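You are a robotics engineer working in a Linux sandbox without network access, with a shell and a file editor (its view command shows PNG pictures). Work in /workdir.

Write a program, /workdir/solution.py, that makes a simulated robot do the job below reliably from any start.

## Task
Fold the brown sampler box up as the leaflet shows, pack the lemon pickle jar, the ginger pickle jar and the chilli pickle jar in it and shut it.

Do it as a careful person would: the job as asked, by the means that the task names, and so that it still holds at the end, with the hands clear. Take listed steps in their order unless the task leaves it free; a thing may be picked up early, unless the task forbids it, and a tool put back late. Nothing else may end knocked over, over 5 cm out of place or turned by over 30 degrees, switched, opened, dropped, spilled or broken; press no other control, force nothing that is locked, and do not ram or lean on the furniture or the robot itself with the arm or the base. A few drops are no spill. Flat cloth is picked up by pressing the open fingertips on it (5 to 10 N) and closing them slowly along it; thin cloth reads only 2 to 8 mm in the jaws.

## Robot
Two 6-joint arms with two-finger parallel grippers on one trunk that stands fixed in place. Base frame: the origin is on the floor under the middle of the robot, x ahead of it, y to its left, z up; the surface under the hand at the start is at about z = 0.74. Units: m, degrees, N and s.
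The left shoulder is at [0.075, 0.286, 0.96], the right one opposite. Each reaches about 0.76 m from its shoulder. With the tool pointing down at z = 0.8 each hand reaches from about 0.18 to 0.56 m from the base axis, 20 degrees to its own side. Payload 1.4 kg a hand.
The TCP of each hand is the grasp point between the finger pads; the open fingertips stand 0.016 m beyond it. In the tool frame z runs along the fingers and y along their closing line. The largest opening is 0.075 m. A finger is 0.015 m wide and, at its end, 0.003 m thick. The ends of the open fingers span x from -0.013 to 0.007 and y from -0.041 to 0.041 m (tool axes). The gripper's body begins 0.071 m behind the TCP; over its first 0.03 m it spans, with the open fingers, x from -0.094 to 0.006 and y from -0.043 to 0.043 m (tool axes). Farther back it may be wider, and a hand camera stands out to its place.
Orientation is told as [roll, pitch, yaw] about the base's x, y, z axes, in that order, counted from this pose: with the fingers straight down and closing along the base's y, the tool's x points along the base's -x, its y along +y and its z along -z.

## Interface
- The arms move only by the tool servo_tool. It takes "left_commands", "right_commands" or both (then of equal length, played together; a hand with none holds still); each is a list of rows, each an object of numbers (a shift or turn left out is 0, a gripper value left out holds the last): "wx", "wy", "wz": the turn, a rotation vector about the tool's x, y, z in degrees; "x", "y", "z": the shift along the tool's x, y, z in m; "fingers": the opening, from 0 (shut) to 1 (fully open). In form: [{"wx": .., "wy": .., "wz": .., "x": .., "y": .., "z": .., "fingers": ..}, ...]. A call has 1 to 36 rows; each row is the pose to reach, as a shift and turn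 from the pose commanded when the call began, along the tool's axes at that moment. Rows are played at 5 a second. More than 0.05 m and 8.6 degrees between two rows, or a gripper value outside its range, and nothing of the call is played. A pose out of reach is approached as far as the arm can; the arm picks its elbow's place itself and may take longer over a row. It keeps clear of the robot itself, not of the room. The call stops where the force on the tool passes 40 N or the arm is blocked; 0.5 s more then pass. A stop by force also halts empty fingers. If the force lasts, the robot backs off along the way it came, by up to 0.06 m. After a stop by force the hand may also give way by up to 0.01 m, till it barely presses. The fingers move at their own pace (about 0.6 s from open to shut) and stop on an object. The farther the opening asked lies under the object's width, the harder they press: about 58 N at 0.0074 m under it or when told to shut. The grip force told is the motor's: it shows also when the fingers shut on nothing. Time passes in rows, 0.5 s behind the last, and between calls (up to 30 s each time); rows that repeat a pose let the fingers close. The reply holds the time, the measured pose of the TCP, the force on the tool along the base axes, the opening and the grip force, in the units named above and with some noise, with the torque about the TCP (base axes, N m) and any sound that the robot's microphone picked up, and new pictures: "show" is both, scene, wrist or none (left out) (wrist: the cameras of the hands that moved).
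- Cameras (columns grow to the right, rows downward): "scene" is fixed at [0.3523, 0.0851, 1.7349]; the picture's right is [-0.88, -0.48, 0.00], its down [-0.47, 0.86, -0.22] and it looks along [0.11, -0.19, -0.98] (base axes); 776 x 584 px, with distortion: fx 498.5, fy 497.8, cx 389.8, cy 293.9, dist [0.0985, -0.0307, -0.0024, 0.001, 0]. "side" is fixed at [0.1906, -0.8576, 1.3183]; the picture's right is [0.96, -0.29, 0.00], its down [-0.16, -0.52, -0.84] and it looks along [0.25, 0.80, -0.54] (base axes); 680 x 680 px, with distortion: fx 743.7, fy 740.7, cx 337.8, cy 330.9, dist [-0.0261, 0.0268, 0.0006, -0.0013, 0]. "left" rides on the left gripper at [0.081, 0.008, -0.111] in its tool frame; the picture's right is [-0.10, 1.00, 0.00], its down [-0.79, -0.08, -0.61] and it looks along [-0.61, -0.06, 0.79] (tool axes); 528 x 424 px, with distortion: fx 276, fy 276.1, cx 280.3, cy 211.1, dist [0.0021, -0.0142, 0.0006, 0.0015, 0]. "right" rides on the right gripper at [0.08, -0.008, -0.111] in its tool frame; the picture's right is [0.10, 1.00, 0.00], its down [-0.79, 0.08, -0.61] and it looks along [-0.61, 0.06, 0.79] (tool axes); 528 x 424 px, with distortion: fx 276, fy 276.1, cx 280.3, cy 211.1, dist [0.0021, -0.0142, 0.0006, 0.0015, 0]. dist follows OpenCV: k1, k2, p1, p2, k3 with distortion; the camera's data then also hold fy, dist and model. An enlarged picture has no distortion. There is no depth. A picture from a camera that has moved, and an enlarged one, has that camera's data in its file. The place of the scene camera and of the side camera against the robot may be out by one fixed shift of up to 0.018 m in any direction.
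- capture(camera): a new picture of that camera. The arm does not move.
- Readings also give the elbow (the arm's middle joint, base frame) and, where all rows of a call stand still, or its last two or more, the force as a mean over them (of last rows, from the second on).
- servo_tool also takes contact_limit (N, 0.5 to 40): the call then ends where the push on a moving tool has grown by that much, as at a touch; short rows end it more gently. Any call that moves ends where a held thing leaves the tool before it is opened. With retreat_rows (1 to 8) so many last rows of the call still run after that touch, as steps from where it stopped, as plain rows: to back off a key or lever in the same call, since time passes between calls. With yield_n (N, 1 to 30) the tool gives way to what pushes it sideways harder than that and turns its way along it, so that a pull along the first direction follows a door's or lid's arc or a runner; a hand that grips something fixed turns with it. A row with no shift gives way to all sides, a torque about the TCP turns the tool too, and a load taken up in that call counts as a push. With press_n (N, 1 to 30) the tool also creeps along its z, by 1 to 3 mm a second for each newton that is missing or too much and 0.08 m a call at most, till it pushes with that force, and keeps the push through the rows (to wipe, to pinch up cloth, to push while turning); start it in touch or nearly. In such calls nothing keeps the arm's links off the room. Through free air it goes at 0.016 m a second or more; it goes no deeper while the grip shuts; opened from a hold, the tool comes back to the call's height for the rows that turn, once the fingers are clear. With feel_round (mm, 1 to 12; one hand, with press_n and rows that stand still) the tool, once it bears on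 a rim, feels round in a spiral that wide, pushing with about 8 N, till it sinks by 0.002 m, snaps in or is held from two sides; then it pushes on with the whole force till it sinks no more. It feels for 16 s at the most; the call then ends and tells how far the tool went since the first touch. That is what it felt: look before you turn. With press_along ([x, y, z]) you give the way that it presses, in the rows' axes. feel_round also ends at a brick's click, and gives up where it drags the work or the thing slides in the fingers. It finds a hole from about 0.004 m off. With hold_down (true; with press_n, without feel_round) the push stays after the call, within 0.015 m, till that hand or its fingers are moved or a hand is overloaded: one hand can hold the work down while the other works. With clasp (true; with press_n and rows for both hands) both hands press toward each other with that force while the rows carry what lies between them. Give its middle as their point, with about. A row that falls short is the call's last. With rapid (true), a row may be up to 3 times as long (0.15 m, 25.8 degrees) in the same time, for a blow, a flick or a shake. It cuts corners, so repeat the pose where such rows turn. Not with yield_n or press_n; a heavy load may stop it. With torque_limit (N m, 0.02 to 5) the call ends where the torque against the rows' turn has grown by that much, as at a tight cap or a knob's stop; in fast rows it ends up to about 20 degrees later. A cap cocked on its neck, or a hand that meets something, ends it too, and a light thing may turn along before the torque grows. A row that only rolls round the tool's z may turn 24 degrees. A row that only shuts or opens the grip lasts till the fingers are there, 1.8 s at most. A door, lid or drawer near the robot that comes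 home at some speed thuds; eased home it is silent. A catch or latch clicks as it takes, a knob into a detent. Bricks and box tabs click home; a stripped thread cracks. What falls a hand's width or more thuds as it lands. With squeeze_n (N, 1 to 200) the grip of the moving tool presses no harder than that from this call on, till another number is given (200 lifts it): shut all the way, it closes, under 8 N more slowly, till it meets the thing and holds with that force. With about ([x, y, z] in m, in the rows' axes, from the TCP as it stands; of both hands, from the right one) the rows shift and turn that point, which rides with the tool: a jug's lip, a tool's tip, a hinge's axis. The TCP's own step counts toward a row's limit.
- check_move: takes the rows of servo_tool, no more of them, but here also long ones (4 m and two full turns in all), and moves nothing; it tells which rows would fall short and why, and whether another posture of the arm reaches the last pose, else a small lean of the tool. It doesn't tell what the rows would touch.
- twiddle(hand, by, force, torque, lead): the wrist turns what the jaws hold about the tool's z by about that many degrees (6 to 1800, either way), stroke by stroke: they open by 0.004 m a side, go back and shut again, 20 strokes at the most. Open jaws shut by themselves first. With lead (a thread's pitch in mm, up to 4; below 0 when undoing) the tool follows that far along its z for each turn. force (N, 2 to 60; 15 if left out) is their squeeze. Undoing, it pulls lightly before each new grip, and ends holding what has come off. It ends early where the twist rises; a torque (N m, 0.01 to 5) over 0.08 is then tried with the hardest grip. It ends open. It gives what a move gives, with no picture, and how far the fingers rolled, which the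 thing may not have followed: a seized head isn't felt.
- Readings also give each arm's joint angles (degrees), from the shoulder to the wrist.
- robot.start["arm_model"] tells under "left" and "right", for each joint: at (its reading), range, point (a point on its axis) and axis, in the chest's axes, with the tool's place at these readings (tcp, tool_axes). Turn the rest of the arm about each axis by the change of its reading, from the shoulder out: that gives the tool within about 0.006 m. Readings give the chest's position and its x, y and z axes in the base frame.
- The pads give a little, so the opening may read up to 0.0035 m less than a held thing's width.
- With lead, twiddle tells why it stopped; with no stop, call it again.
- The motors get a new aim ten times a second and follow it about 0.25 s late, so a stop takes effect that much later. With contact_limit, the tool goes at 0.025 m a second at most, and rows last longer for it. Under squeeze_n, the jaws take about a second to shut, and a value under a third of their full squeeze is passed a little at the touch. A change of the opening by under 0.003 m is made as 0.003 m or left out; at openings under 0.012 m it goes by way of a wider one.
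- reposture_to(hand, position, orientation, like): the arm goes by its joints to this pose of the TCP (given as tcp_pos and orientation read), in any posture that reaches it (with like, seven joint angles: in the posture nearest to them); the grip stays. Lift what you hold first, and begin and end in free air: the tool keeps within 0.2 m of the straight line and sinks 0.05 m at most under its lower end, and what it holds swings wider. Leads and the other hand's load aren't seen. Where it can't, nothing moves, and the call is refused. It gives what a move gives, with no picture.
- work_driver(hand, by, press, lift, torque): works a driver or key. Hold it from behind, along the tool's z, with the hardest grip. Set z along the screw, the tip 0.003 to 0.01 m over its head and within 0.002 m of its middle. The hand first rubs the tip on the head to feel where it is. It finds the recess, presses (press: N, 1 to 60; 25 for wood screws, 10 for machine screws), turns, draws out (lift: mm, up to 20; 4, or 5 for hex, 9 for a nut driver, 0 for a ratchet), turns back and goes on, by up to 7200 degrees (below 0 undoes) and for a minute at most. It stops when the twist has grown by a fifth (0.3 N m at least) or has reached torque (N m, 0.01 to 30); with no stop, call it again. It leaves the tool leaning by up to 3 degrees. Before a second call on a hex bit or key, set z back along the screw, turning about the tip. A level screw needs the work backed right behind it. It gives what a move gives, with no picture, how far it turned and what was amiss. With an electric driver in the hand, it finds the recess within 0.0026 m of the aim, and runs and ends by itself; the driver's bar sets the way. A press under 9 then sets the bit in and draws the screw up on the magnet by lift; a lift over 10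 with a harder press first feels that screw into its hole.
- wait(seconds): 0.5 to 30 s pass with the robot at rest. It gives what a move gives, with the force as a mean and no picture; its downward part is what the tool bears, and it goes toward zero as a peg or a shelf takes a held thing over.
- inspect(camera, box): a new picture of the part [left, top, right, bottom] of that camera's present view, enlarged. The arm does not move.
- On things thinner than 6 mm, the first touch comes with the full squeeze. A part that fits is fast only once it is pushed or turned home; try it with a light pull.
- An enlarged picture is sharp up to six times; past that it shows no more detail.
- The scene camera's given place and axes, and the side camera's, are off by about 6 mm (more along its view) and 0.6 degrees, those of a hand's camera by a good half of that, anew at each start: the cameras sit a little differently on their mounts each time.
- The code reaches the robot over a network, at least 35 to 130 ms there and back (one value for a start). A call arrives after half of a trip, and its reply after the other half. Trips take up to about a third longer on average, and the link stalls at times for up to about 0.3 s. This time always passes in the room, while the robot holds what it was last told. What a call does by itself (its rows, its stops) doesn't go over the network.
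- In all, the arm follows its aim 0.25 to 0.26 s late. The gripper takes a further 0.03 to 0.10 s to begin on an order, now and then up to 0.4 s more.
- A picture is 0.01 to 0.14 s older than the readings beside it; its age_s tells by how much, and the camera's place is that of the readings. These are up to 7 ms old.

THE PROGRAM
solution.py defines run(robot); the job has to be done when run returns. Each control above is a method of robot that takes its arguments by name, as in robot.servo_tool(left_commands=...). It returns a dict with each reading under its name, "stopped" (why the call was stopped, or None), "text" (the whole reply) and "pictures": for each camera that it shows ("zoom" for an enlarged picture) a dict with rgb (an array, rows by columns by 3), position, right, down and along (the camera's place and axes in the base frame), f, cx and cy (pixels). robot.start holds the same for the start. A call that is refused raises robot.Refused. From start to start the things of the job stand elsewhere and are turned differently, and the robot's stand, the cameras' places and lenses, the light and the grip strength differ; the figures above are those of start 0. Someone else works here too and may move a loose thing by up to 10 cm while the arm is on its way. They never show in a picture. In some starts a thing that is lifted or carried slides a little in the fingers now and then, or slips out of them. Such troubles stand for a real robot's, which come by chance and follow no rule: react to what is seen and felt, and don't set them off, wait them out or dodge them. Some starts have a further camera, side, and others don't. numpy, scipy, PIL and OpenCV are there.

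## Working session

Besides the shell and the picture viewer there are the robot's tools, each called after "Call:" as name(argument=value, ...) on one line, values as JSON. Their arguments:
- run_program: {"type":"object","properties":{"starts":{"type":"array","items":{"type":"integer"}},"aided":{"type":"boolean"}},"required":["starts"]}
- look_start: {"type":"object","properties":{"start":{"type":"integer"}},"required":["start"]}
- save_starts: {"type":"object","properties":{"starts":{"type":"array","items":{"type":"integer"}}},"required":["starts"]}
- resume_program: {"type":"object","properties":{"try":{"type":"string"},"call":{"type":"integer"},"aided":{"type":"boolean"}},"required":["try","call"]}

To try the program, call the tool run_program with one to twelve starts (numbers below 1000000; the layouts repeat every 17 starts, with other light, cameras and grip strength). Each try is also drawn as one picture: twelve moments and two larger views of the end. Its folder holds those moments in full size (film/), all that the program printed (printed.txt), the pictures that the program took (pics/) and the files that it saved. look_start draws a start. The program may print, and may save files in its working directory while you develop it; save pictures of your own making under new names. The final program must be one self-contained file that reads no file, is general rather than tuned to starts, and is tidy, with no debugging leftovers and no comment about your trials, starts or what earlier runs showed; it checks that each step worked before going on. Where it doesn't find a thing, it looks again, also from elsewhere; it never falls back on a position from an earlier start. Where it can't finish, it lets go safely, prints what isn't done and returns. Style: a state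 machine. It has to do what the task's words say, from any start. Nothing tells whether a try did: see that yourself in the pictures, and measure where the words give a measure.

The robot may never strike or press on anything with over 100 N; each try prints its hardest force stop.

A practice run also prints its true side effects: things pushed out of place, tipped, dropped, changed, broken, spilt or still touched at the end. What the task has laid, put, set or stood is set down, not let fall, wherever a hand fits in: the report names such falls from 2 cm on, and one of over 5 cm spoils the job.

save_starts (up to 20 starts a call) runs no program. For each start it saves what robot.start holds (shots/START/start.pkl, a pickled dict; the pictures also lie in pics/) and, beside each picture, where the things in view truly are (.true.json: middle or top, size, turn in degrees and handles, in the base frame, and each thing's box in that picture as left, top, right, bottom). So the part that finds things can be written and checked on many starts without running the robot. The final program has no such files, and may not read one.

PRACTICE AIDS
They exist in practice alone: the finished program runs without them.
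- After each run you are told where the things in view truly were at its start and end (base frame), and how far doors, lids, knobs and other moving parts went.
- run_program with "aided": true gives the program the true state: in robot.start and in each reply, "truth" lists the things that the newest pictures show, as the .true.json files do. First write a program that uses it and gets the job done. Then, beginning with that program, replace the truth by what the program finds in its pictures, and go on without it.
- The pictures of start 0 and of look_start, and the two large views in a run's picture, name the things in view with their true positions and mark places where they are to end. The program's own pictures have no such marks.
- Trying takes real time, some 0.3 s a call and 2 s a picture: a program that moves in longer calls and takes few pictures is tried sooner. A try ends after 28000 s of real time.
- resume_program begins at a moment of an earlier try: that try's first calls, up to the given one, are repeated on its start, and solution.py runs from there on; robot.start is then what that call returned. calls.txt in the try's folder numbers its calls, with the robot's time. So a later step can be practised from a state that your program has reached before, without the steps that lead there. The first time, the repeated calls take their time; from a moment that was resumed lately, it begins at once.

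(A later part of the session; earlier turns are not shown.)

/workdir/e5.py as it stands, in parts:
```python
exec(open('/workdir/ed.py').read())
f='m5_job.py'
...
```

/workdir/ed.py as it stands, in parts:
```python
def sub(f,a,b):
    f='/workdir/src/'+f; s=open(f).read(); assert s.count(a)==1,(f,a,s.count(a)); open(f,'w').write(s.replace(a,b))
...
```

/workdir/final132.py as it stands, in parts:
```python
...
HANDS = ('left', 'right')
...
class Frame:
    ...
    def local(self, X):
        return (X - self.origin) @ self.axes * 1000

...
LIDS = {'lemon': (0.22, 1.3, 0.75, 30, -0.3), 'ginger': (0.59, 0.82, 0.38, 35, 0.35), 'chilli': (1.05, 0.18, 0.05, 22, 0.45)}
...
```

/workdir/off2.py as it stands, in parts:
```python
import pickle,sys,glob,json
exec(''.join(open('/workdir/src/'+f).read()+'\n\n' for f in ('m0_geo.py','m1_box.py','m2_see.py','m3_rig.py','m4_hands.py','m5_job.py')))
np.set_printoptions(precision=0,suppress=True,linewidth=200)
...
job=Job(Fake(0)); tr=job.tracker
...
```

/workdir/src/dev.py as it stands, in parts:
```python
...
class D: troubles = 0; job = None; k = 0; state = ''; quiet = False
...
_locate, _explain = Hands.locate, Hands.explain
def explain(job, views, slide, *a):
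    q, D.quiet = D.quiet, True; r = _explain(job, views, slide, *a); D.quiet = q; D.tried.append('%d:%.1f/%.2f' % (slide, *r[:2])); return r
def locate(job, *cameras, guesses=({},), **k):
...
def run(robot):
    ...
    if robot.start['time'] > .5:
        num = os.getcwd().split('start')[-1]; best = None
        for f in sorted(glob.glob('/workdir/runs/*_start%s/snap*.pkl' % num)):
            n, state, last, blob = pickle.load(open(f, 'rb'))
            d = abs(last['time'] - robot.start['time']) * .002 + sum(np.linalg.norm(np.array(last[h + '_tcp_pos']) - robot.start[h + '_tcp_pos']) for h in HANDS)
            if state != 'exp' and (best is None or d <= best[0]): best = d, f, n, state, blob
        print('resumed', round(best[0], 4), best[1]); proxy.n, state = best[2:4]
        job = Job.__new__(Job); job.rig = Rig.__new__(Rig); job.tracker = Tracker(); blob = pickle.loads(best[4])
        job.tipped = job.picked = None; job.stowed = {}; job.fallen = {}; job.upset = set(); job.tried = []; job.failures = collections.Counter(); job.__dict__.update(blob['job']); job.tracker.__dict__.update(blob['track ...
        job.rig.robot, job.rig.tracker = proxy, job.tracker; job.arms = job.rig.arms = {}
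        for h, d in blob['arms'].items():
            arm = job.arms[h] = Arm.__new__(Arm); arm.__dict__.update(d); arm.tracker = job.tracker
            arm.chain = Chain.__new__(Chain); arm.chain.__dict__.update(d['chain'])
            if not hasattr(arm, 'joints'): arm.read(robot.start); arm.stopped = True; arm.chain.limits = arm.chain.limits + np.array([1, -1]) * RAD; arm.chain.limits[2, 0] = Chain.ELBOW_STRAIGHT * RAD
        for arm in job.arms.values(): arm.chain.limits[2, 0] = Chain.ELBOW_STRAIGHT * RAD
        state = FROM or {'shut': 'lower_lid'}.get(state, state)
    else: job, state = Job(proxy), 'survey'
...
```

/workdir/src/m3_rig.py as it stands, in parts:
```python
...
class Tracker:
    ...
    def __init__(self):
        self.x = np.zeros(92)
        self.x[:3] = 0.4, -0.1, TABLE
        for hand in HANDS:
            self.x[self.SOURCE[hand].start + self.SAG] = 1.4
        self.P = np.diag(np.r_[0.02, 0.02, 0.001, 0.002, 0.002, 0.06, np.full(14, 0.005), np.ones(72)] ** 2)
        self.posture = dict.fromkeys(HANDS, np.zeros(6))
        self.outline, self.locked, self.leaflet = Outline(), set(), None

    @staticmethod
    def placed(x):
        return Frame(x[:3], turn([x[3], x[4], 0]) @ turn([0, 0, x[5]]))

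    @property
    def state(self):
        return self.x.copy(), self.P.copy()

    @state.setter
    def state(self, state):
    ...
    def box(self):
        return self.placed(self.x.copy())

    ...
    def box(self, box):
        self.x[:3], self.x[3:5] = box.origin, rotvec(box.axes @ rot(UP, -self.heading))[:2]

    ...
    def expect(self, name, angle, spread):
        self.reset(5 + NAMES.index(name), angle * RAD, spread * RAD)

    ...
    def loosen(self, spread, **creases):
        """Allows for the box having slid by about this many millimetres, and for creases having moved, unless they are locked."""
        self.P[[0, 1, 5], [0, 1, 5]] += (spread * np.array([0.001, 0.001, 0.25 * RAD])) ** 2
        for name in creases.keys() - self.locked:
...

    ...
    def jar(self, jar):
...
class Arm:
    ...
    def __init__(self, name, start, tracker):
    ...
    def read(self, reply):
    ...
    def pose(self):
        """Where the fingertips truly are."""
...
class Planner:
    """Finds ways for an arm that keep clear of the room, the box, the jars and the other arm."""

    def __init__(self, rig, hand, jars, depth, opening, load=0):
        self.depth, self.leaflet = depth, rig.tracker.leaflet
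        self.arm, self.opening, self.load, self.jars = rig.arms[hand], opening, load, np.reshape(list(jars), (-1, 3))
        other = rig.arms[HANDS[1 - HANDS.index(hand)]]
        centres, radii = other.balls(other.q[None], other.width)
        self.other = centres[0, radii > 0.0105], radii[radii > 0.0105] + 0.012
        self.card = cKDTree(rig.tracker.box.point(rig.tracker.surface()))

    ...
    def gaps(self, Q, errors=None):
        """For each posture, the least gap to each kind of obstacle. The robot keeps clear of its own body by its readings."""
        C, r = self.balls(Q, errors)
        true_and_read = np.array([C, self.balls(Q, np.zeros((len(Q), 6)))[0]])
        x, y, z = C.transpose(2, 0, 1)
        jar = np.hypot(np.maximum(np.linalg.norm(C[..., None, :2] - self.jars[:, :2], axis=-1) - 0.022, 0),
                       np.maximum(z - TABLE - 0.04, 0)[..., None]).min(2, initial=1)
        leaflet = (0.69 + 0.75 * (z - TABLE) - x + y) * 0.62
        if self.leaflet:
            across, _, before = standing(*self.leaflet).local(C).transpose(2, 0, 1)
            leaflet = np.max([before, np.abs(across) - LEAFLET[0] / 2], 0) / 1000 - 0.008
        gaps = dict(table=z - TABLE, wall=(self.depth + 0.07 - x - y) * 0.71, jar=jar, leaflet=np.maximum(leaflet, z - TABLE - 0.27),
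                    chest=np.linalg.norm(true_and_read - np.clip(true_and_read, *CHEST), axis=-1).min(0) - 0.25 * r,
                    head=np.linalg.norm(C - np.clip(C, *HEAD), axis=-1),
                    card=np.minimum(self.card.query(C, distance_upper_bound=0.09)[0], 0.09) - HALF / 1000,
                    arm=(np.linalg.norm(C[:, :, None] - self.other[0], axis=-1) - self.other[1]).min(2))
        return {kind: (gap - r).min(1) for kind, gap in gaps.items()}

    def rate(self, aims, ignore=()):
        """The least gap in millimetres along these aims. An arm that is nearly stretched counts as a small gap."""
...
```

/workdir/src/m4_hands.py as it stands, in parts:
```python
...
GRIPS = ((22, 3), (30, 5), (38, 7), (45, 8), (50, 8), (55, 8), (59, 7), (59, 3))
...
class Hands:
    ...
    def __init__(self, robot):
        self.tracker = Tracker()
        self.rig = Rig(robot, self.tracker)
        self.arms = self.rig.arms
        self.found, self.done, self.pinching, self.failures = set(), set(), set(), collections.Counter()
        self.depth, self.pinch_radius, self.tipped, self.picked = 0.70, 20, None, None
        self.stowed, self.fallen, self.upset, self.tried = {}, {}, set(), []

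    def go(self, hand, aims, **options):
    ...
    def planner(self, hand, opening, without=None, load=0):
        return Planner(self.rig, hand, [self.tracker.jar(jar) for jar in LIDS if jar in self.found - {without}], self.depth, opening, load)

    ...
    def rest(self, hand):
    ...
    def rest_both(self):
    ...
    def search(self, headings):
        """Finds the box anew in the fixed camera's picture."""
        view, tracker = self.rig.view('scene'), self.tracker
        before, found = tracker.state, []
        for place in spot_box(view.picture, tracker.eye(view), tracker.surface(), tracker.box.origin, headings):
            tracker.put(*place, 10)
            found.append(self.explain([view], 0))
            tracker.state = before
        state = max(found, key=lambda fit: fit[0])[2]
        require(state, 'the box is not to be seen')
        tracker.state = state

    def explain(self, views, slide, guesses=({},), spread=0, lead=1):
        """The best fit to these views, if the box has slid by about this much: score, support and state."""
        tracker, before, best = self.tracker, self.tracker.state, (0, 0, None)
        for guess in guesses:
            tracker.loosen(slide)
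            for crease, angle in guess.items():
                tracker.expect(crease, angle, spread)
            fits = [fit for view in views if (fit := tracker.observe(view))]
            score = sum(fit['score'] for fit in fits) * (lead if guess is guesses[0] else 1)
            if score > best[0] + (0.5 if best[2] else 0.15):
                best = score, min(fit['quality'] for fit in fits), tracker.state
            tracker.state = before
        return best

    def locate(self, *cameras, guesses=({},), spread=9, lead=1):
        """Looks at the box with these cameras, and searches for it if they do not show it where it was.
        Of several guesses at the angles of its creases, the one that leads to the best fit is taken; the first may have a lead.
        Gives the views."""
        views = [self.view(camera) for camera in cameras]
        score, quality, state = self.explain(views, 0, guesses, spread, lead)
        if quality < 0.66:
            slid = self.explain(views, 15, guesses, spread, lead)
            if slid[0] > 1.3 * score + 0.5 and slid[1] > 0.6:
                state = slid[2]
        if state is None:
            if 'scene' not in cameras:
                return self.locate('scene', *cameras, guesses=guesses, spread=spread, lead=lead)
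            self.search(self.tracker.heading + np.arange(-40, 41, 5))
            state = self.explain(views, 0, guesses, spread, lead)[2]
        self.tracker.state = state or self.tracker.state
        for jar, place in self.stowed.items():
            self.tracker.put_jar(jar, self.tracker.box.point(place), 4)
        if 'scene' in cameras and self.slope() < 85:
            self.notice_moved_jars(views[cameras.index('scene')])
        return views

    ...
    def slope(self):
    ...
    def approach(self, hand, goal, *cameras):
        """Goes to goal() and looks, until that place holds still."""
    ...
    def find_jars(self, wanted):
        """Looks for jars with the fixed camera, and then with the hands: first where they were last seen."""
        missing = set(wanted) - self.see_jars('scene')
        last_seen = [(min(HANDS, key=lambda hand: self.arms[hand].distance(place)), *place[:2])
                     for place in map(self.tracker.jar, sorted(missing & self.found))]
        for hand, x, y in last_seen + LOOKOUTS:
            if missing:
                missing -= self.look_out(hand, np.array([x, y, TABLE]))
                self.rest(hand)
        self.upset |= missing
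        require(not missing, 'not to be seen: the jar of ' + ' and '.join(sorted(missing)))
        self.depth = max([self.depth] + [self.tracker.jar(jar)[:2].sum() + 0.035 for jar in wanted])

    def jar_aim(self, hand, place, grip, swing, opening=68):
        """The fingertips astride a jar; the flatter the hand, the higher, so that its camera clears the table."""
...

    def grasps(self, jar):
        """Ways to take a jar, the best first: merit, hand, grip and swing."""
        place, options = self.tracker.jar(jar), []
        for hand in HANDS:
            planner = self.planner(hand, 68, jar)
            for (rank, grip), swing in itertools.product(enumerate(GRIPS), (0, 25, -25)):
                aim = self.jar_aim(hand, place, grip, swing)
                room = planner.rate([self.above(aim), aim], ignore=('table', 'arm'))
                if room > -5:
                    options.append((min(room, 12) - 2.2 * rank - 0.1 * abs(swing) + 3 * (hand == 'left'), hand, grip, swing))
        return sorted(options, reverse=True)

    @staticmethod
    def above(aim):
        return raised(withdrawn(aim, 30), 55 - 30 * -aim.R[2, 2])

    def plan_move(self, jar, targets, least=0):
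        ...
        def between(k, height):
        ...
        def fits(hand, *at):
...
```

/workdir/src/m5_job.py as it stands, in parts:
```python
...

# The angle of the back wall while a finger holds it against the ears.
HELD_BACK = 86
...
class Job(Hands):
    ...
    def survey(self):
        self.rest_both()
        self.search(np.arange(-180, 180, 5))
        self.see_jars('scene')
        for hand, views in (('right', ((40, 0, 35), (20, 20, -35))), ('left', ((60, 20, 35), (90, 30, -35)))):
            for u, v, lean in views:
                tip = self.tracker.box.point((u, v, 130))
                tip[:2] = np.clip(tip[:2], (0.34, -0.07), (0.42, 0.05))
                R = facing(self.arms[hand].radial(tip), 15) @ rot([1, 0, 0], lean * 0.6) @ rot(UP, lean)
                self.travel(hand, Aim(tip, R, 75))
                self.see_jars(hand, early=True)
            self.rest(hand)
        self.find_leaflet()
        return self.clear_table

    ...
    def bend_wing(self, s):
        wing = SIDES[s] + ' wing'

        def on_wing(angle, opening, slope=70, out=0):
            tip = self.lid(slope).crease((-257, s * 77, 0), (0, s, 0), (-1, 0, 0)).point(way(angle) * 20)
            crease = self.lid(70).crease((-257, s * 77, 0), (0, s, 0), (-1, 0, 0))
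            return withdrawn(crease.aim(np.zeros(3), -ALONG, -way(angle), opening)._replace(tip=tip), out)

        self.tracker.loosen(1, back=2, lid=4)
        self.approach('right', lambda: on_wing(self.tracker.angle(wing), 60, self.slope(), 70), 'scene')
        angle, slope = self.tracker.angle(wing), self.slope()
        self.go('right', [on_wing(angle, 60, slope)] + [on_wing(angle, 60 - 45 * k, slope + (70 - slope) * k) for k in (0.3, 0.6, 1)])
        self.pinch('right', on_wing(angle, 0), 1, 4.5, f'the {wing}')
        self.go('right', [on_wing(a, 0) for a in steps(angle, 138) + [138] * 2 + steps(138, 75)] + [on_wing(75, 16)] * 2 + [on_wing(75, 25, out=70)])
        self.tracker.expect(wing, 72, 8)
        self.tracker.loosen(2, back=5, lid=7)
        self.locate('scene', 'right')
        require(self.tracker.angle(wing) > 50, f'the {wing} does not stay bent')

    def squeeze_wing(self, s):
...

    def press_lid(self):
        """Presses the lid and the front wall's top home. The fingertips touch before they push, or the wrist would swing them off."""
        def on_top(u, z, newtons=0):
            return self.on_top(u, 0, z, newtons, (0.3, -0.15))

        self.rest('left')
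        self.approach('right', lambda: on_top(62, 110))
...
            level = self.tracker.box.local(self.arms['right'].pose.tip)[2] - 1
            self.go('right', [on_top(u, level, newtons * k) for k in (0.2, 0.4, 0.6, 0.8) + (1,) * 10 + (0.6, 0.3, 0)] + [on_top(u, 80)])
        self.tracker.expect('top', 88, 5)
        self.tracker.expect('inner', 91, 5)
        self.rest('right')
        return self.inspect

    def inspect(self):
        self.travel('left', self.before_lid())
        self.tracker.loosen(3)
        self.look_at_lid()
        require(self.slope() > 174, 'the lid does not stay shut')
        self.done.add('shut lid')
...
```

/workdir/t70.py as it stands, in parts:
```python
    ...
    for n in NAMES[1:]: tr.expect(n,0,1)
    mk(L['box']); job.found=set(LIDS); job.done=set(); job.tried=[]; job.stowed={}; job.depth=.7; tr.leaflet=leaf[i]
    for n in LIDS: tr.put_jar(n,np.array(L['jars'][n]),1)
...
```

View /workdir/v/a.png

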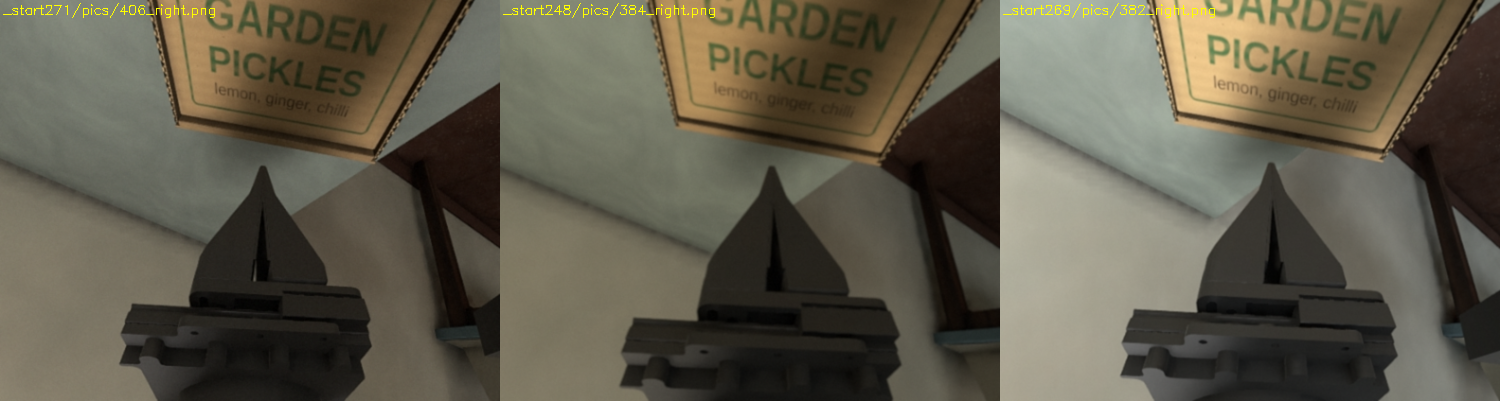

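```bash
cd /workdir && python3 - <<'E'
exec(open('/workdir/ed.py').read())
# the wall
sub('m3_rig.py','def __init__(self, rig, hand, jars, depth, opening, load=0):\n        self.depth, self.leaflet = depth, rig.tracker.leaflet','def __init__(self, rig, hand, jars, wall, opening, load=0):\n        self.wall, self.leaflet = wall, rig.tracker.leaflet')
sub('m3_rig.py','wall=(self.depth + 0.07 - x - y) * 0.71','wall=(self.wall - x - y) * 0.71')
sub('m4_hands.py','''        return Planner(self.rig, hand, [self.tracker.jar(jar) for jar in LIDS if jar in self.found - {without}], self.depth, opening, load)''',
'''        """The wall, told by x + y, stands well behind the jars as they are first found, but may be close behind one that is moved later."""
        places = {jar: self.tracker.jar(jar) for jar in LIDS if jar in self.found}
        wall = max([self.depth + 0.07] + [place[:2].sum() + 0.04 for place in places.values()])
        return Planner(self.rig, hand, [place for jar, place in places.items() if jar != without], wall, opening, load)''')
sub('m4_hands.py','''        self.depth = max([self.depth] + [self.tracker.jar(jar)[:2].sum() + 0.035 for jar in wanted])\n''',
'''        if not self.surveyed:
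            self.depth, self.surveyed = max([self.depth] + [self.tracker.jar(jar)[:2].sum() + 0.035 for jar in wanted]), True
''')
sub('m4_hands.py','''        self.depth, self.pinch_radius, self.tipped, self.picked = 0.70, 20, None, None\n''','''        self.depth, self.surveyed, self.pinch_radius, self.tipped, self.picked = 0.70, False, 20, None, None\n''')
between('m4_hands.py','    def grasps(self, jar):','    @staticmethod\n    def above','''    def grasps(self, jar):
        """Ways to take a jar, the best first: merit, hand, grip and swing. The hand is swung far round only if nothing else fits."""
        place, options = self.tracker.jar(jar), []
        for swings in ((0, 25, -25), (45, -45, 65, -65)):
            for hand in HANDS:
                planner = self.planner(hand, 68, jar)
                for (rank, grip), swing in itertools.product(enumerate(GRIPS), swings):
                    aim = self.jar_aim(hand, place, grip, swing)
                    room = planner.rate([self.above(aim), aim], ignore=('table', 'arm'))
                    if room > -5:
                        options.append((min(room, 12) - 2.2 * rank - 0.1 * abs(swing) + 3 * (hand == 'left'), hand, grip, swing))
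            if options:
                break
        return sorted(options, reverse=True)

''')
# a lid that has sagged
sub('m4_hands.py','found.append(self.explain([view], 0))','found.append(self.explain([view], 0, sag=10))')
sub('m4_hands.py','''    def explain(self, views, slide, guesses=({},), spread=0, lead=1):
        """The best fit to these views, if the box has slid by about this much: score, support and state."""
        tracker, before, best = self.tracker, self.tracker.state, (0, 0, None)
        for guess in guesses:
            tracker.loosen(slide)
''','''    def explain(self, views, slide, guesses=({},), spread=0, lead=1, sag=0):
        """The best fit to these views, if the box has slid and its lid has sagged by about this much: score, support and state."""
        tracker, before, best = self.tracker, self.tracker.state, (0, 0, None)
        for guess in guesses:
            tracker.loosen(slide, **{crease: sag for crease in ('back', 'lid') if self.slope() > 20})
''')
sub('m4_hands.py','''        if quality < 0.66:
            slid = self.explain(views, 15, guesses, spread, lead)
            if slid[0] > 1.3 * score + 0.5 and slid[1] > 0.6:
                state = slid[2]
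''','''        for slide, sag in [(0, 10)] * (20 < self.slope() < 120) + [(15, 0)]:
            if quality < 0.66:
                other = self.explain(views, slide, guesses, spread, lead, sag)
                if other[0] > 1.3 * score + 0.5 and other[1] > 0.6:
                    score, quality, state = other
''')
sub('m5_job.py','''        self.rest_both()
        self.locate('scene')
        cramped''','''        self.rest_both()
        self.locate('scene', guesses=[{}, OPEN_LID], spread=4, lead=1.15)
        cramped''')
sub('m5_job.py','''            self.locate('scene', 'right')
            self.rest('right')
            self.done.add('flap')''','''            self.locate('scene', 'right', guesses=[{}, OPEN_LID], spread=4)
            self.rest('right')
            self.done.add('flap')''')
sub('m5_job.py','''# The angle of the back wall while''','''# The angles at which the creased lid comes to rest while the box is open.
OPEN_LID = dict(back=13, lid=41, flap=68)

# The angle of the back wall while''')
between('m5_job.py','    def press_lid(self):','        self.tracker.expect(\'top\', 88, 5)','''    def press_lid(self):
        """Presses the lid home, feels for the front wall's top, which then stands proud of the lid, and presses that home too."""
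        def on_top(u, z, newtons=0):
            return self.on_top(u, 0, z, newtons, (0.3, -0.15))

        def press(u, newtons):
            """The fingertips touch before they push, or the wrist would swing them off. Gives the height of the touch."""
            self.go('right', [on_top(u, z) for z in (75, 65, 58, 53, 49, 46, 43, 43, 43)])
            level = self.tracker.box.local(self.arms['right'].pose.tip)[2]
            shares = (0.3, 0.5, 0.7, 0.85) + (1,) * 10 + (0.6, 0.3, 0) if newtons else ()
            self.go('right', [on_top(u, level - 1, newtons * share) for share in shares] + [on_top(u, 75)])
            return level

        self.rest('left')
        self.approach('right', lambda: on_top(62, 110))
        press(60, 8)
        lid = press(62, 0)
        top = next((u for u in (77, 83, 89) if press(u, 0) > lid + 2), 80)
        press(top + 1, 24)
        press(top + 3, 28)
''')
sub('dev.py',"def explain(job, views, slide, *a):\n    q, D.quiet = D.quiet, True; r = _explain(job, views, slide, *a)","def explain(job, views, slide, *a, **k):\n    q, D.quiet = D.quiet, True; r = _explain(job, views, slide, *a, **k)")
sub('dev.py',"job.tipped = job.picked = None;","job.surveyed = True; job.tipped = job.picked = None;")
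E
./mk.sh "WATCH={'press_lid':''};FROM='tuck_flap'"; grep -n "def load" -A12 off2.py | cut -c1-220; sed -i 's/^def find(w): .*/def find(w):\n    if not job.surveyed: job.depth=max([job.depth]+[tr.jar(j)[:2].sum()+.035 for j in w]); job.surveyed=True/; s/job.depth=.7;/job.depth=.7; job.surveyed=False;/' t70.py; (python3 t70.py 0 1 2 3 4 5 6 7 8 > /tmp/o1 2>&1 &); (python3 t70.py 9 10 11 12 13 14 15 16 > /tmp/o2 2>&1 &)
```

```text
26:def load(f):
27-    n,state,last,blob=pickle.load(open(f,'rb')); blob=pickle.loads(blob)
28-    job.__dict__.update(blob['job']); tr.__dict__.update(blob['tracker'])
29-    for h,d in blob['arms'].items():
30-        a=job.arms[h]; c=a.chain; a.__dict__.update(d); a.chain=c; lim=c.limits; c.__dict__.update(d['chain']); c.limits=lim
31-job.arms['left'].stopped=False
32-_B=np.array([[2,19,-114,11],[-75,16,-88,45],[22,18,-158,22],[92,0,-137,23],[-2,26,-75,32.]]); _B=np.vstack([_B,_B*[1,-1,1,1]])/1000
33-def body(aim):
34-    C=aim.tip+_B[:,:3]@aim.R.T; d=np.maximum([-.1,-.43,.807]-C,C-[.15,.43,.852]); return round((np.linalg.norm(np.maximum(d,0),axis=1)+np.minimum(d.max(1),0)-_B[:,3]).min()*1000)
```

Call:
resume_program(try="125_start226", call=361, aided=true)

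```text
start 226: the program ran to its end; ended at 825 s after 7 calls; force stops 0; side effects: none; picture: runs/133_start226/film.png
truly, at the start (base frame, m): brown sampler box middle [0.308, -0.092, 0.741], turned 136.0 degrees; lemon pickle jar middle [0.474, 0.193, 0.76], turned 18.0 degrees; brown sampler box inside top [0.307, -0.093, 0.743], turned 136.0 degrees; ginger pickle jar middle [0.609, 0.067, 0.76], turned -161.0 degrees; chilli pickle jar middle [0.706, 0.008, 0.76], turned -179.0 degrees; brown sampler box left side middle [0.385, -0.165, 0.741], turned to 0.0 degrees (shut 90.0, open 0.0); brown sampler box left back ear middle [0.308, -0.245, 0.741], turned to 0.0 degrees (shut 90.0, open 0.0); brown sampler box right front ear middle [0.309, 0.063, 0.741], turned to -0.0 degrees (shut 90.0, open 0.0); brown sampler box back wall middle [0.231, -0.172, 0.741], turned to -0.0 degrees (shut 90.0, open 0.0); brown sampler box inner wall middle [0.423, 0.029, 0.741], turned to 0.0 degrees (shut 90.0, open 0.0); brown sampler box left front ear middle [0.462, -0.083, 0.741], turned to -0.0 degrees (shut 90.0, open 0.0); brown sampler box wall top middle [0.404, 0.009, 0.741], turned to -0.0 degrees (shut 90.0, open 0.0); brown sampler box front wall middle [0.385, -0.011, 0.741], turned to -0.0 degrees (shut 90.0, open 0.0); brown sampler box left lid wing middle [0.226, -0.317, 0.741], turned to 0.0 degrees (shut 90.0, open 0.0); brown sampler box right side middle [0.231, -0.018, 0.741], turned to 0.0 degrees (shut 90.0, open 0.0); brown sampler box lid middle [0.158, -0.249, 0.741], turned to 0.0 degrees (shut 90.0, open 0.0)
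truly, at the end (base frame, m): brown sampler box middle [0.396, -0.014, 0.741], turned 167.0 degrees; brown sampler box inside top [0.396, -0.016, 0.743], turned 167.0 degrees; brown sampler box wall top middle [0.415, 0.067, 0.791], turned to 76.6 degrees (shut 90.0, open 0.0); brown sampler box front wall middle [0.415, 0.071, 0.766], turned to 89.6 degrees (shut 90.0, open 0.0); brown sampler box inner wall middle [0.414, 0.064, 0.768], turned to 102.3 degrees (shut 90.0, open 0.0); brown sampler box lid flap middle [0.413, 0.059, 0.77], turned to 87.1 degrees (shut 90.0, open 0.0); brown sampler box back wall middle [0.377, -0.099, 0.766], turned to 87.5 degrees (shut 90.0, open 0.0); brown sampler box right front ear middle [0.363, 0.079, 0.766], turned to 89.6 degrees (shut 90.0, open 0.0); brown sampler box right back ear middle [0.325, -0.083, 0.766], turned to 89.8 degrees (shut 90.0, open 0.0); brown sampler box left back ear middle [0.431, -0.107, 0.766], turned to 89.9 degrees (shut 90.0, open 0.0); brown sampler box lid middle [0.395, -0.021, 0.79], turned to 92.6 degrees (shut 90.0, open 0.0); brown sampler box right lid wing middle [0.322, -0.001, 0.771], turned to 94.7 degrees (shut 90.0, open 0.0); brown sampler box right side middle [0.316, 0.004, 0.766], turned to 89.3 degrees (shut 90.0, open 0.0); brown sampler box left lid wing middle [0.469, -0.034, 0.771], turned to 95.9 degrees (shut 90.0, open 0.0); brown sampler box left side middle [0.476, -0.032, 0.766], turned to 89.3 degrees (shut 90.0, open 0.0); leaflet middle [0.57, -0.363, 0.873], turned -116.0 degrees
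truly, parts that move: brown sampler box left side turns from 90 (shut) to 0 (open) degrees: 0 at the start, 0 to 89.3 on the way, 89.3 at the end; brown sampler box left back ear turns from 90 (shut) to 0 (open) degrees: 0 at the start, 0 to 93 on the way, 89.9 at the end; brown sampler box right front ear turns from 90 (shut) to 0 (open) degrees: -0 at the start, -0 to 89.6 on the way, 89.6 at the end; brown sampler box back wall turns from 90 (shut) to 0 (open) degrees: -0 at the start, -0 to 90.1 on the way, 87.5 at the end; brown sampler box inner wall turns from 90 (shut) to 0 (open) degrees: 0 at the start, 0 to 102.3 on the way, 102.3 at the end; brown sampler box left front ear turns from 90 (shut) to 0 (open) degrees: -0 at the start, -0 to -0 on the way, -0 at the end; brown sampler box wall top turns from 90 (shut) to 0 (open) degrees: -0 at the start, -0 to 76.6 on the way, 76.6 at the end; brown sampler box front wall turns from 90 (shut) to 0 (open) degrees: -0 at the start, -0 to 89.6 on the way, 89.6 at the end
```

```bash
cd /workdir; d=runs/133_start226; cut -c1-200 $d/log.txt; cat /tmp/o1 /tmp/o2
```

```text
resumed 0.0 /workdir/runs/131_start226/snap363.pkl
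== tuck_flap call 363 t815 cpu0
  a0 LS tuck_flap:2285 0:37.0/0.83 [bac 88] [lid 66] [fla 68] fro=90+0 top=77+0 inn=102-0 bac=88+1 lid=93-27 fla=87-19 Fwa=89-2 FBea=90+2 Fwi=96-4 Nwa=89-1 NFea=90+1 NBea=90-0 Nwi=95+10 box(396 -14 77
te()
  File "solution.py", line 2547, in state
    try: return method()
                ~~~~~~^^
  File "solution.py", line 2285, in tuck_flap
    self.look_at_lid()
    ~~~~~~~~~~~~~~~~^^
  File "solution.py", line 2304, in look_at_lid
    self.locate('left', 'scene', spread=3, guesses=[dict(back=back, lid=lid, flap=flap) for back, lid, flap in shapes])
    ~~~~~~~~~~~^^^^^^^^^^^^^^^^^^^^^^^^^^^^^^^^^^^^^^^^^^^^^^^^^^^^^^^^^^^^^^^^^^^^^^^^^^^^^^^^^^^^^^^^^^^^^^^^^^^^^^^^
  File "solution.py", line 2507, in locate
    try: r = _locate(job, *cameras, guesses=guesses, **k); ok = True; return r
             ~~~~~~~^^^^^^^^^^^^^^^^^^^^^^^^^^^^^^^^^^^^^
  File "solution.py", line 1240, in locate
    for slide, sag in [(0, 10)] * (20 < self.slope() < 120) + [(15, 0)]:
                      ~~~~~~~~~~^~~~~~~~~~~~~~~~~~~~~~~~~~~
TypeError: can't multiply sequence by non-int of type 'numpy.bool'

END call 370 t825 cpu2
0 d0.77 l>l22[532 142] | l>l22P c>l30P g>r38P 6s
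1 d0.70 g>l38[615  45] c>r38[625 -45] l>l38[505 175] | g>l38P c>r38P l>l45P 7s
2 d0.73 l>l22[579 108] c>l45[619 -32] | l>l22P g>l30P c>r38P 4s
3 d0.81 | g>l30P c>l30P NUDGEl l>r59P 11s
4 d0.76 c>l30[545 135] g>l22[515 185] | g>l22P c>l22P l>l30P 4s
5 d0.75 | l>l22P g>l30P c>l59P 4s
6 d0.70 g>l38[535 145] c>l38[605  35] | c>l38P g>l45P l>r50P 5s
7 d0.71 c>l30[608  78] g>l22[498 168] l>l38[558 128] | g>l22P l>l45P c>l45P 4s
8 d0.70 l>l38[555 125] | g>l38P c>r38P l>l45P 4s
9 d0.81 g>l38[612  22] | l>l22P c>l30P g>l38P 4s
10 d0.89 | l>l30P g>l45P NUDGEc c>r59P 17s
11 d0.85 l>l22[581 111] | l>l22P g>l22P c>l30P 4s
12 d0.76 c>l22[497 166] g>l22[567 116] | g>l22P c>l22P l>l50P 4s
13 d0.72 l>l30[614  84] g>l22[504 174] | g>l22P l>l45P c>l59P 4s
14 d0.77 c>l22[568 118] | c>l22P l>l45P g>r45P 4s
15 d0.70 c>l38[515 165] g>r38[625 -45] l>l38[605  35] | l>l38P g>r38P c>l45P 6s
16 d0.84 l>l22[555 225] | l>l22P g>l22P c>l38P 4s
```

```bash
cd /workdir && wc -l src/* && cat mk.sh && grep -n "\* (" src/*.py | head -30
```

```text
   146 src/dev.py
    29 src/dry.py
   186 src/m0_geo.py
   122 src/m1_box.py
   347 src/m2_see.py
   473 src/m3_rig.py
   504 src/m4_hands.py
   698 src/m5_job.py
    85 src/m6_run.py
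  2590 total
#!/bin/bash
# mk.sh [dev settings] ; "final" builds without the harness
cd /workdir; python3 - "$1" <<'P'
import sys,glob
parts=[open(f).read().strip('\n') for f in sorted(glob.glob('src/m[0-9]*.py'))]
s='\n\n\n'.join(parts[:-1])+'\n\n'+parts[-1]+'\n'
if sys.argv[1]!='final': s+=open('src/dev.py').read()+sys.argv[1]+'\n'
open('solution.py','w').write(s); compile(s,'solution.py','exec')
P
src/dev.py:121:            if name == 'clear_table' and not D.seen.get('leaf'): D.seen['leaf'] = 1; print('   ! leaflet', job.tracker.leaflet and np.array(job.tracker.leaflet) * (1000, 1000, 1))
src/m0_geo.py:54:    x = unit(np.asarray(x, float) - z * (z @ x))
src/m0_geo.py:143:        self.home = self.jacobian(self.inverse(self.points[0] * (0, 1, 0) + (0.4, 0, 0.86), facing(0))[0])
src/m0_geo.py:148:        turns = np.eye(3) + np.sin(d) * self.skews + (1 - np.cos(d)) * (self.skews @ self.skews)
src/m1_box.py:64:                    p = a + (b - a) * (k + 0.5) / n
src/m1_box.py:109:        contour = crease & (seen_from * (other * ray).sum(1) < 0)
src/m2_see.py:26:        self.warmth, self.redness, self.light = g - b + 0.3 * (r - g), r - g, (r + g) / 2
src/m2_see.py:36:            cut = a + (b - a) * (a[..., 2:] - 0.02) / (a[..., 2:] - b[..., 2:])
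src/m2_see.py:54:        like = ramp(away, 0.55, 0.35) * ramp(r - b, chroma, 1.33 * chroma) * ramp(np.abs(hue - true_hue), 0.19, 0.14) * (self.redness > palest)
src/m2_see.py:55:        like *= ramp(self.light - cv2.dilate(self.light * (like > 0.5), np.ones((31, 31))), -0.65, -0.45)
src/m2_see.py:111:        return table @ np.exp(-0.5 * ((t[:, None] - t[None]) / sigma) ** 2)
src/m2_see.py:116:        return table[rows, i] * (1 - k + i) + table[rows, i + 1] * (k - i)
src/m2_see.py:119:        return 0.5 * (Z ** 2).sum(1) - 2 * np.log(1 + np.minimum(look_up(mass, Z), 1.5) / 0.25) @ weight
src/m2_see.py:178:    rows = np.array([(a + (b - a) * (k + 0.5) / n, unit(b - a), way)
src/m2_see.py:227:            place = eye.origin + ray * (height - eye.origin[2]) / min(ray[2], -0.05)
src/m2_see.py:262:        scores = np.where(on_lid, 2 * like - 1, 0.5 * like - 0.2) * (1 - picture.sample(picture.hidden, uv, 1)) @ area
src/m2_see.py:295:    return eye.origin + ray * (LID_HEIGHT - eye.origin[2]) / min(ray[2], -0.01), 1 + 2 * np.sqrt(np.mean(misses(place) ** 2))
src/m2_see.py:312:        X = eye.origin + (X - eye.origin) * (TABLE - eye.origin[2]) / (X[:, 2:] - eye.origin[2])
src/m2_see.py:318:        score = cv2.filter2D((2 * card - 1) * seen, -1, template, borderType=cv2.BORDER_CONSTANT) * (near | (seen <= 0.5))
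src/m2_see.py:333:        rims = [board.point(border * (*(LEAFLET + 2 * grown), 0) + (0, LEAFLET[1] / 2, 0)) + feet[:, None] for grown in (-inset, inset)]
src/m3_rig.py:272:        links = [points[:, None, a] * (1 - k) + points[:, None, a + 1] * k for a in (2, 3)]
src/m3_rig.py:422:        leaflet = (0.69 + 0.75 * (z - TABLE) - x + y) * 0.62
src/m3_rig.py:467:            trial = around + rng.normal(size=(3, 6)) * (0.08 if fresh else rng.choice([0.03, 0.12]))
src/m3_rig.py:468:            trial = np.clip(trial + rng.normal(size=6) * (0.35 if fresh else 0.04), low, high)
src/m4_hands.py:94:            score = sum(fit['score'] for fit in fits) * (lead if guess is guesses[0] else 1)
src/m4_hands.py:106:        for slide, sag in [(0, 10)] * (20 < self.slope() < 120) + [(15, 0)]:
src/m4_hands.py:318:                        options.append((min(room, 12) - 2.2 * rank - 0.1 * abs(swing) + 3 * (hand == 'left'), hand, grip, swing))
src/m4_hands.py:457:        axes = rot(UP, self.arms[hand].radial(place) + side * (pushed - 28) / 1000 / distance / RAD)
src/m4_hands.py:458:        tip = np.r_[shoulder[:2], TABLE + 0.021] + axes[:, 0] * (distance + beyond / 1000)
src/m5_job.py:34:                               key=lambda shift: math.hypot(*shift[:2], 4 * shift[2]))) * (0.001, 0.001, 1)
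```

```bash
cd /workdir && diff -r src_bak132 src
```

```text
diff -r src_bak132/dev.py src/dev.py
76,77c76,77
< def explain(job, views, slide, *a):
<     q, D.quiet = D.quiet, True; r = _explain(job, views, slide, *a); D.quiet = q; D.tried.append('%d:%.1f/%.2f' % (slide, *r[:2])); return r
---
> def explain(job, views, slide, *a, **k):
>     q, D.quiet = D.quiet, True; r = _explain(job, views, slide, *a, **k); D.quiet = q; D.tried.append('%d:%.1f/%.2f' % (slide, *r[:2])); return r
101c101
<         job.tipped = job.picked = None; job.stowed = {}; job.fallen = {}; job.upset = set(); job.tried = []; job.failures = collections.Counter(); job.__dict__.update(blob['job']); job.tracker.__dict__.update(blob['tracker']); job.rig.__dict__.update(blob['rig'])
---
>         job.surveyed = True; job.tipped = job.picked = None; job.stowed = {}; job.fallen = {}; job.upset = set(); job.tried = []; job.failures = collections.Counter(); job.__dict__.update(blob['job']); job.tracker.__dict__.update(blob['tracker']); job.rig.__dict__.update(blob['rig'])
diff -r src_bak132/m3_rig.py src/m3_rig.py
403,404c403,404
<     def __init__(self, rig, hand, jars, depth, opening, load=0):
<         self.depth, self.leaflet = depth, rig.tracker.leaflet
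---
>     def __init__(self, rig, hand, jars, wall, opening, load=0):
>         self.wall, self.leaflet = wall, rig.tracker.leaflet
426c426
<         gaps = dict(table=z - TABLE, wall=(self.depth + 0.07 - x - y) * 0.71, jar=jar, leaflet=np.maximum(leaflet, z - TABLE - 0.27),
---
>         gaps = dict(table=z - TABLE, wall=(self.wall - x - y) * 0.71, jar=jar, leaflet=np.maximum(leaflet, z - TABLE - 0.27),
diff -r src_bak132/m4_hands.py src/m4_hands.py
34c34
<         self.depth, self.pinch_radius, self.tipped, self.picked = 0.70, 20, None, None
---
>         self.depth, self.surveyed, self.pinch_radius, self.tipped, self.picked = 0.70, False, 20, None, None
41c41,44
<         return Planner(self.rig, hand, [self.tracker.jar(jar) for jar in LIDS if jar in self.found - {without}], self.depth, opening, load)
---
>         """The wall, told by x + y, stands well behind the jars as they are first found, but may be close behind one that is moved later."""
>         places = {jar: self.tracker.jar(jar) for jar in LIDS if jar in self.found}
>         wall = max([self.depth + 0.07] + [place[:2].sum() + 0.04 for place in places.values()])
>         return Planner(self.rig, hand, [place for jar, place in places.items() if jar != without], wall, opening, load)
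77c80
<             found.append(self.explain([view], 0))
---
>             found.append(self.explain([view], 0, sag=10))
83,84c86,87
<     def explain(self, views, slide, guesses=({},), spread=0, lead=1):
<         """The best fit to these views, if the box has slid by about this much: score, support and state."""
---
>     def explain(self, views, slide, guesses=({},), spread=0, lead=1, sag=0):
>         """The best fit to these views, if the box has slid and its lid has sagged by about this much: score, support and state."""
87c90
<             tracker.loosen(slide)
---
>             tracker.loosen(slide, **{crease: sag for crease in ('back', 'lid') if self.slope() > 20})
103,106c106,110
<         if quality < 0.66:
<             slid = self.explain(views, 15, guesses, spread, lead)
<             if slid[0] > 1.3 * score + 0.5 and slid[1] > 0.6:
<                 state = slid[2]
---
>         for slide, sag in [(0, 10)] * (20 < self.slope() < 120) + [(15, 0)]:
>             if quality < 0.66:
>                 other = self.explain(views, slide, guesses, spread, lead, sag)
>                 if other[0] > 1.3 * score + 0.5 and other[1] > 0.6:
>                     score, quality, state = other
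295c299,300
<         self.depth = max([self.depth] + [self.tracker.jar(jar)[:2].sum() + 0.035 for jar in wanted])
---
>         if not self.surveyed:
>             self.depth, self.surveyed = max([self.depth] + [self.tracker.jar(jar)[:2].sum() + 0.035 for jar in wanted]), True
304c309
<         """Ways to take a jar, the best first: merit, hand, grip and swing."""
---
>         """Ways to take a jar, the best first: merit, hand, grip and swing. The hand is swung far round only if nothing else fits."""
306,312c311,320
<         for hand in HANDS:
<             planner = self.planner(hand, 68, jar)
<             for (rank, grip), swing in itertools.product(enumerate(GRIPS), (0, 25, -25)):
<                 aim = self.jar_aim(hand, place, grip, swing)
<                 room = planner.rate([self.above(aim), aim], ignore=('table', 'arm'))
<                 if room > -5:
<                     options.append((min(room, 12) - 2.2 * rank - 0.1 * abs(swing) + 3 * (hand == 'left'), hand, grip, swing))
---
>         for swings in ((0, 25, -25), (45, -45, 65, -65)):
>             for hand in HANDS:
>                 planner = self.planner(hand, 68, jar)
>                 for (rank, grip), swing in itertools.product(enumerate(GRIPS), swings):
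>                     aim = self.jar_aim(hand, place, grip, swing)
>                     room = planner.rate([self.above(aim), aim], ignore=('table', 'arm'))
>                     if room > -5:
>                         options.append((min(room, 12) - 2.2 * rank - 0.1 * abs(swing) + 3 * (hand == 'left'), hand, grip, swing))
>             if options:
>                 break
diff -r src_bak132/m5_job.py src/m5_job.py
24a25,27
> # The angles at which the creased lid comes to rest while the box is open.
> OPEN_LID = dict(back=13, lid=41, flap=68)
> 
549c552
<             self.locate('scene', 'right')
---
>             self.locate('scene', 'right', guesses=[{}, OPEN_LID], spread=4)
561c564
<         self.locate('scene')
---
>         self.locate('scene', guesses=[{}, OPEN_LID], spread=4, lead=1.15)
664c667
<         """Presses the lid and the front wall's top home. The fingertips touch before they push, or the wrist would swing them off."""
---
>         """Presses the lid home, feels for the front wall's top, which then stands proud of the lid, and presses that home too."""
667a671,678
>         def press(u, newtons):
>             """The fingertips touch before they push, or the wrist would swing them off. Gives the height of the touch."""
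>             self.go('right', [on_top(u, z) for z in (75, 65, 58, 53, 49, 46, 43, 43, 43)])
>             level = self.tracker.box.local(self.arms['right'].pose.tip)[2]
>             shares = (0.3, 0.5, 0.7, 0.85) + (1,) * 10 + (0.6, 0.3, 0) if newtons else ()
>             self.go('right', [on_top(u, level - 1, newtons * share) for share in shares] + [on_top(u, 75)])
>             return level
> 
670,673c681,685
<         for u, newtons in ((62, 8), (81.5, 24), (79.5, 28)):
<             self.go('right', [on_top(u, z) for z in (80, 70, 62, 57, 53, 49, 46, 46)])
<             level = self.tracker.box.local(self.arms['right'].pose.tip)[2] - 1
<             self.go('right', [on_top(u, level, newtons * k) for k in (0.2, 0.4, 0.6, 0.8) + (1,) * 10 + (0.6, 0.3, 0)] + [on_top(u, 80)])
---
>         press(60, 8)
>         lid = press(62, 0)
>         top = next((u for u in (77, 83, 89) if press(u, 0) > lid + 2), 80)
>         press(top + 1, 24)
>         press(top + 3, 28)
```

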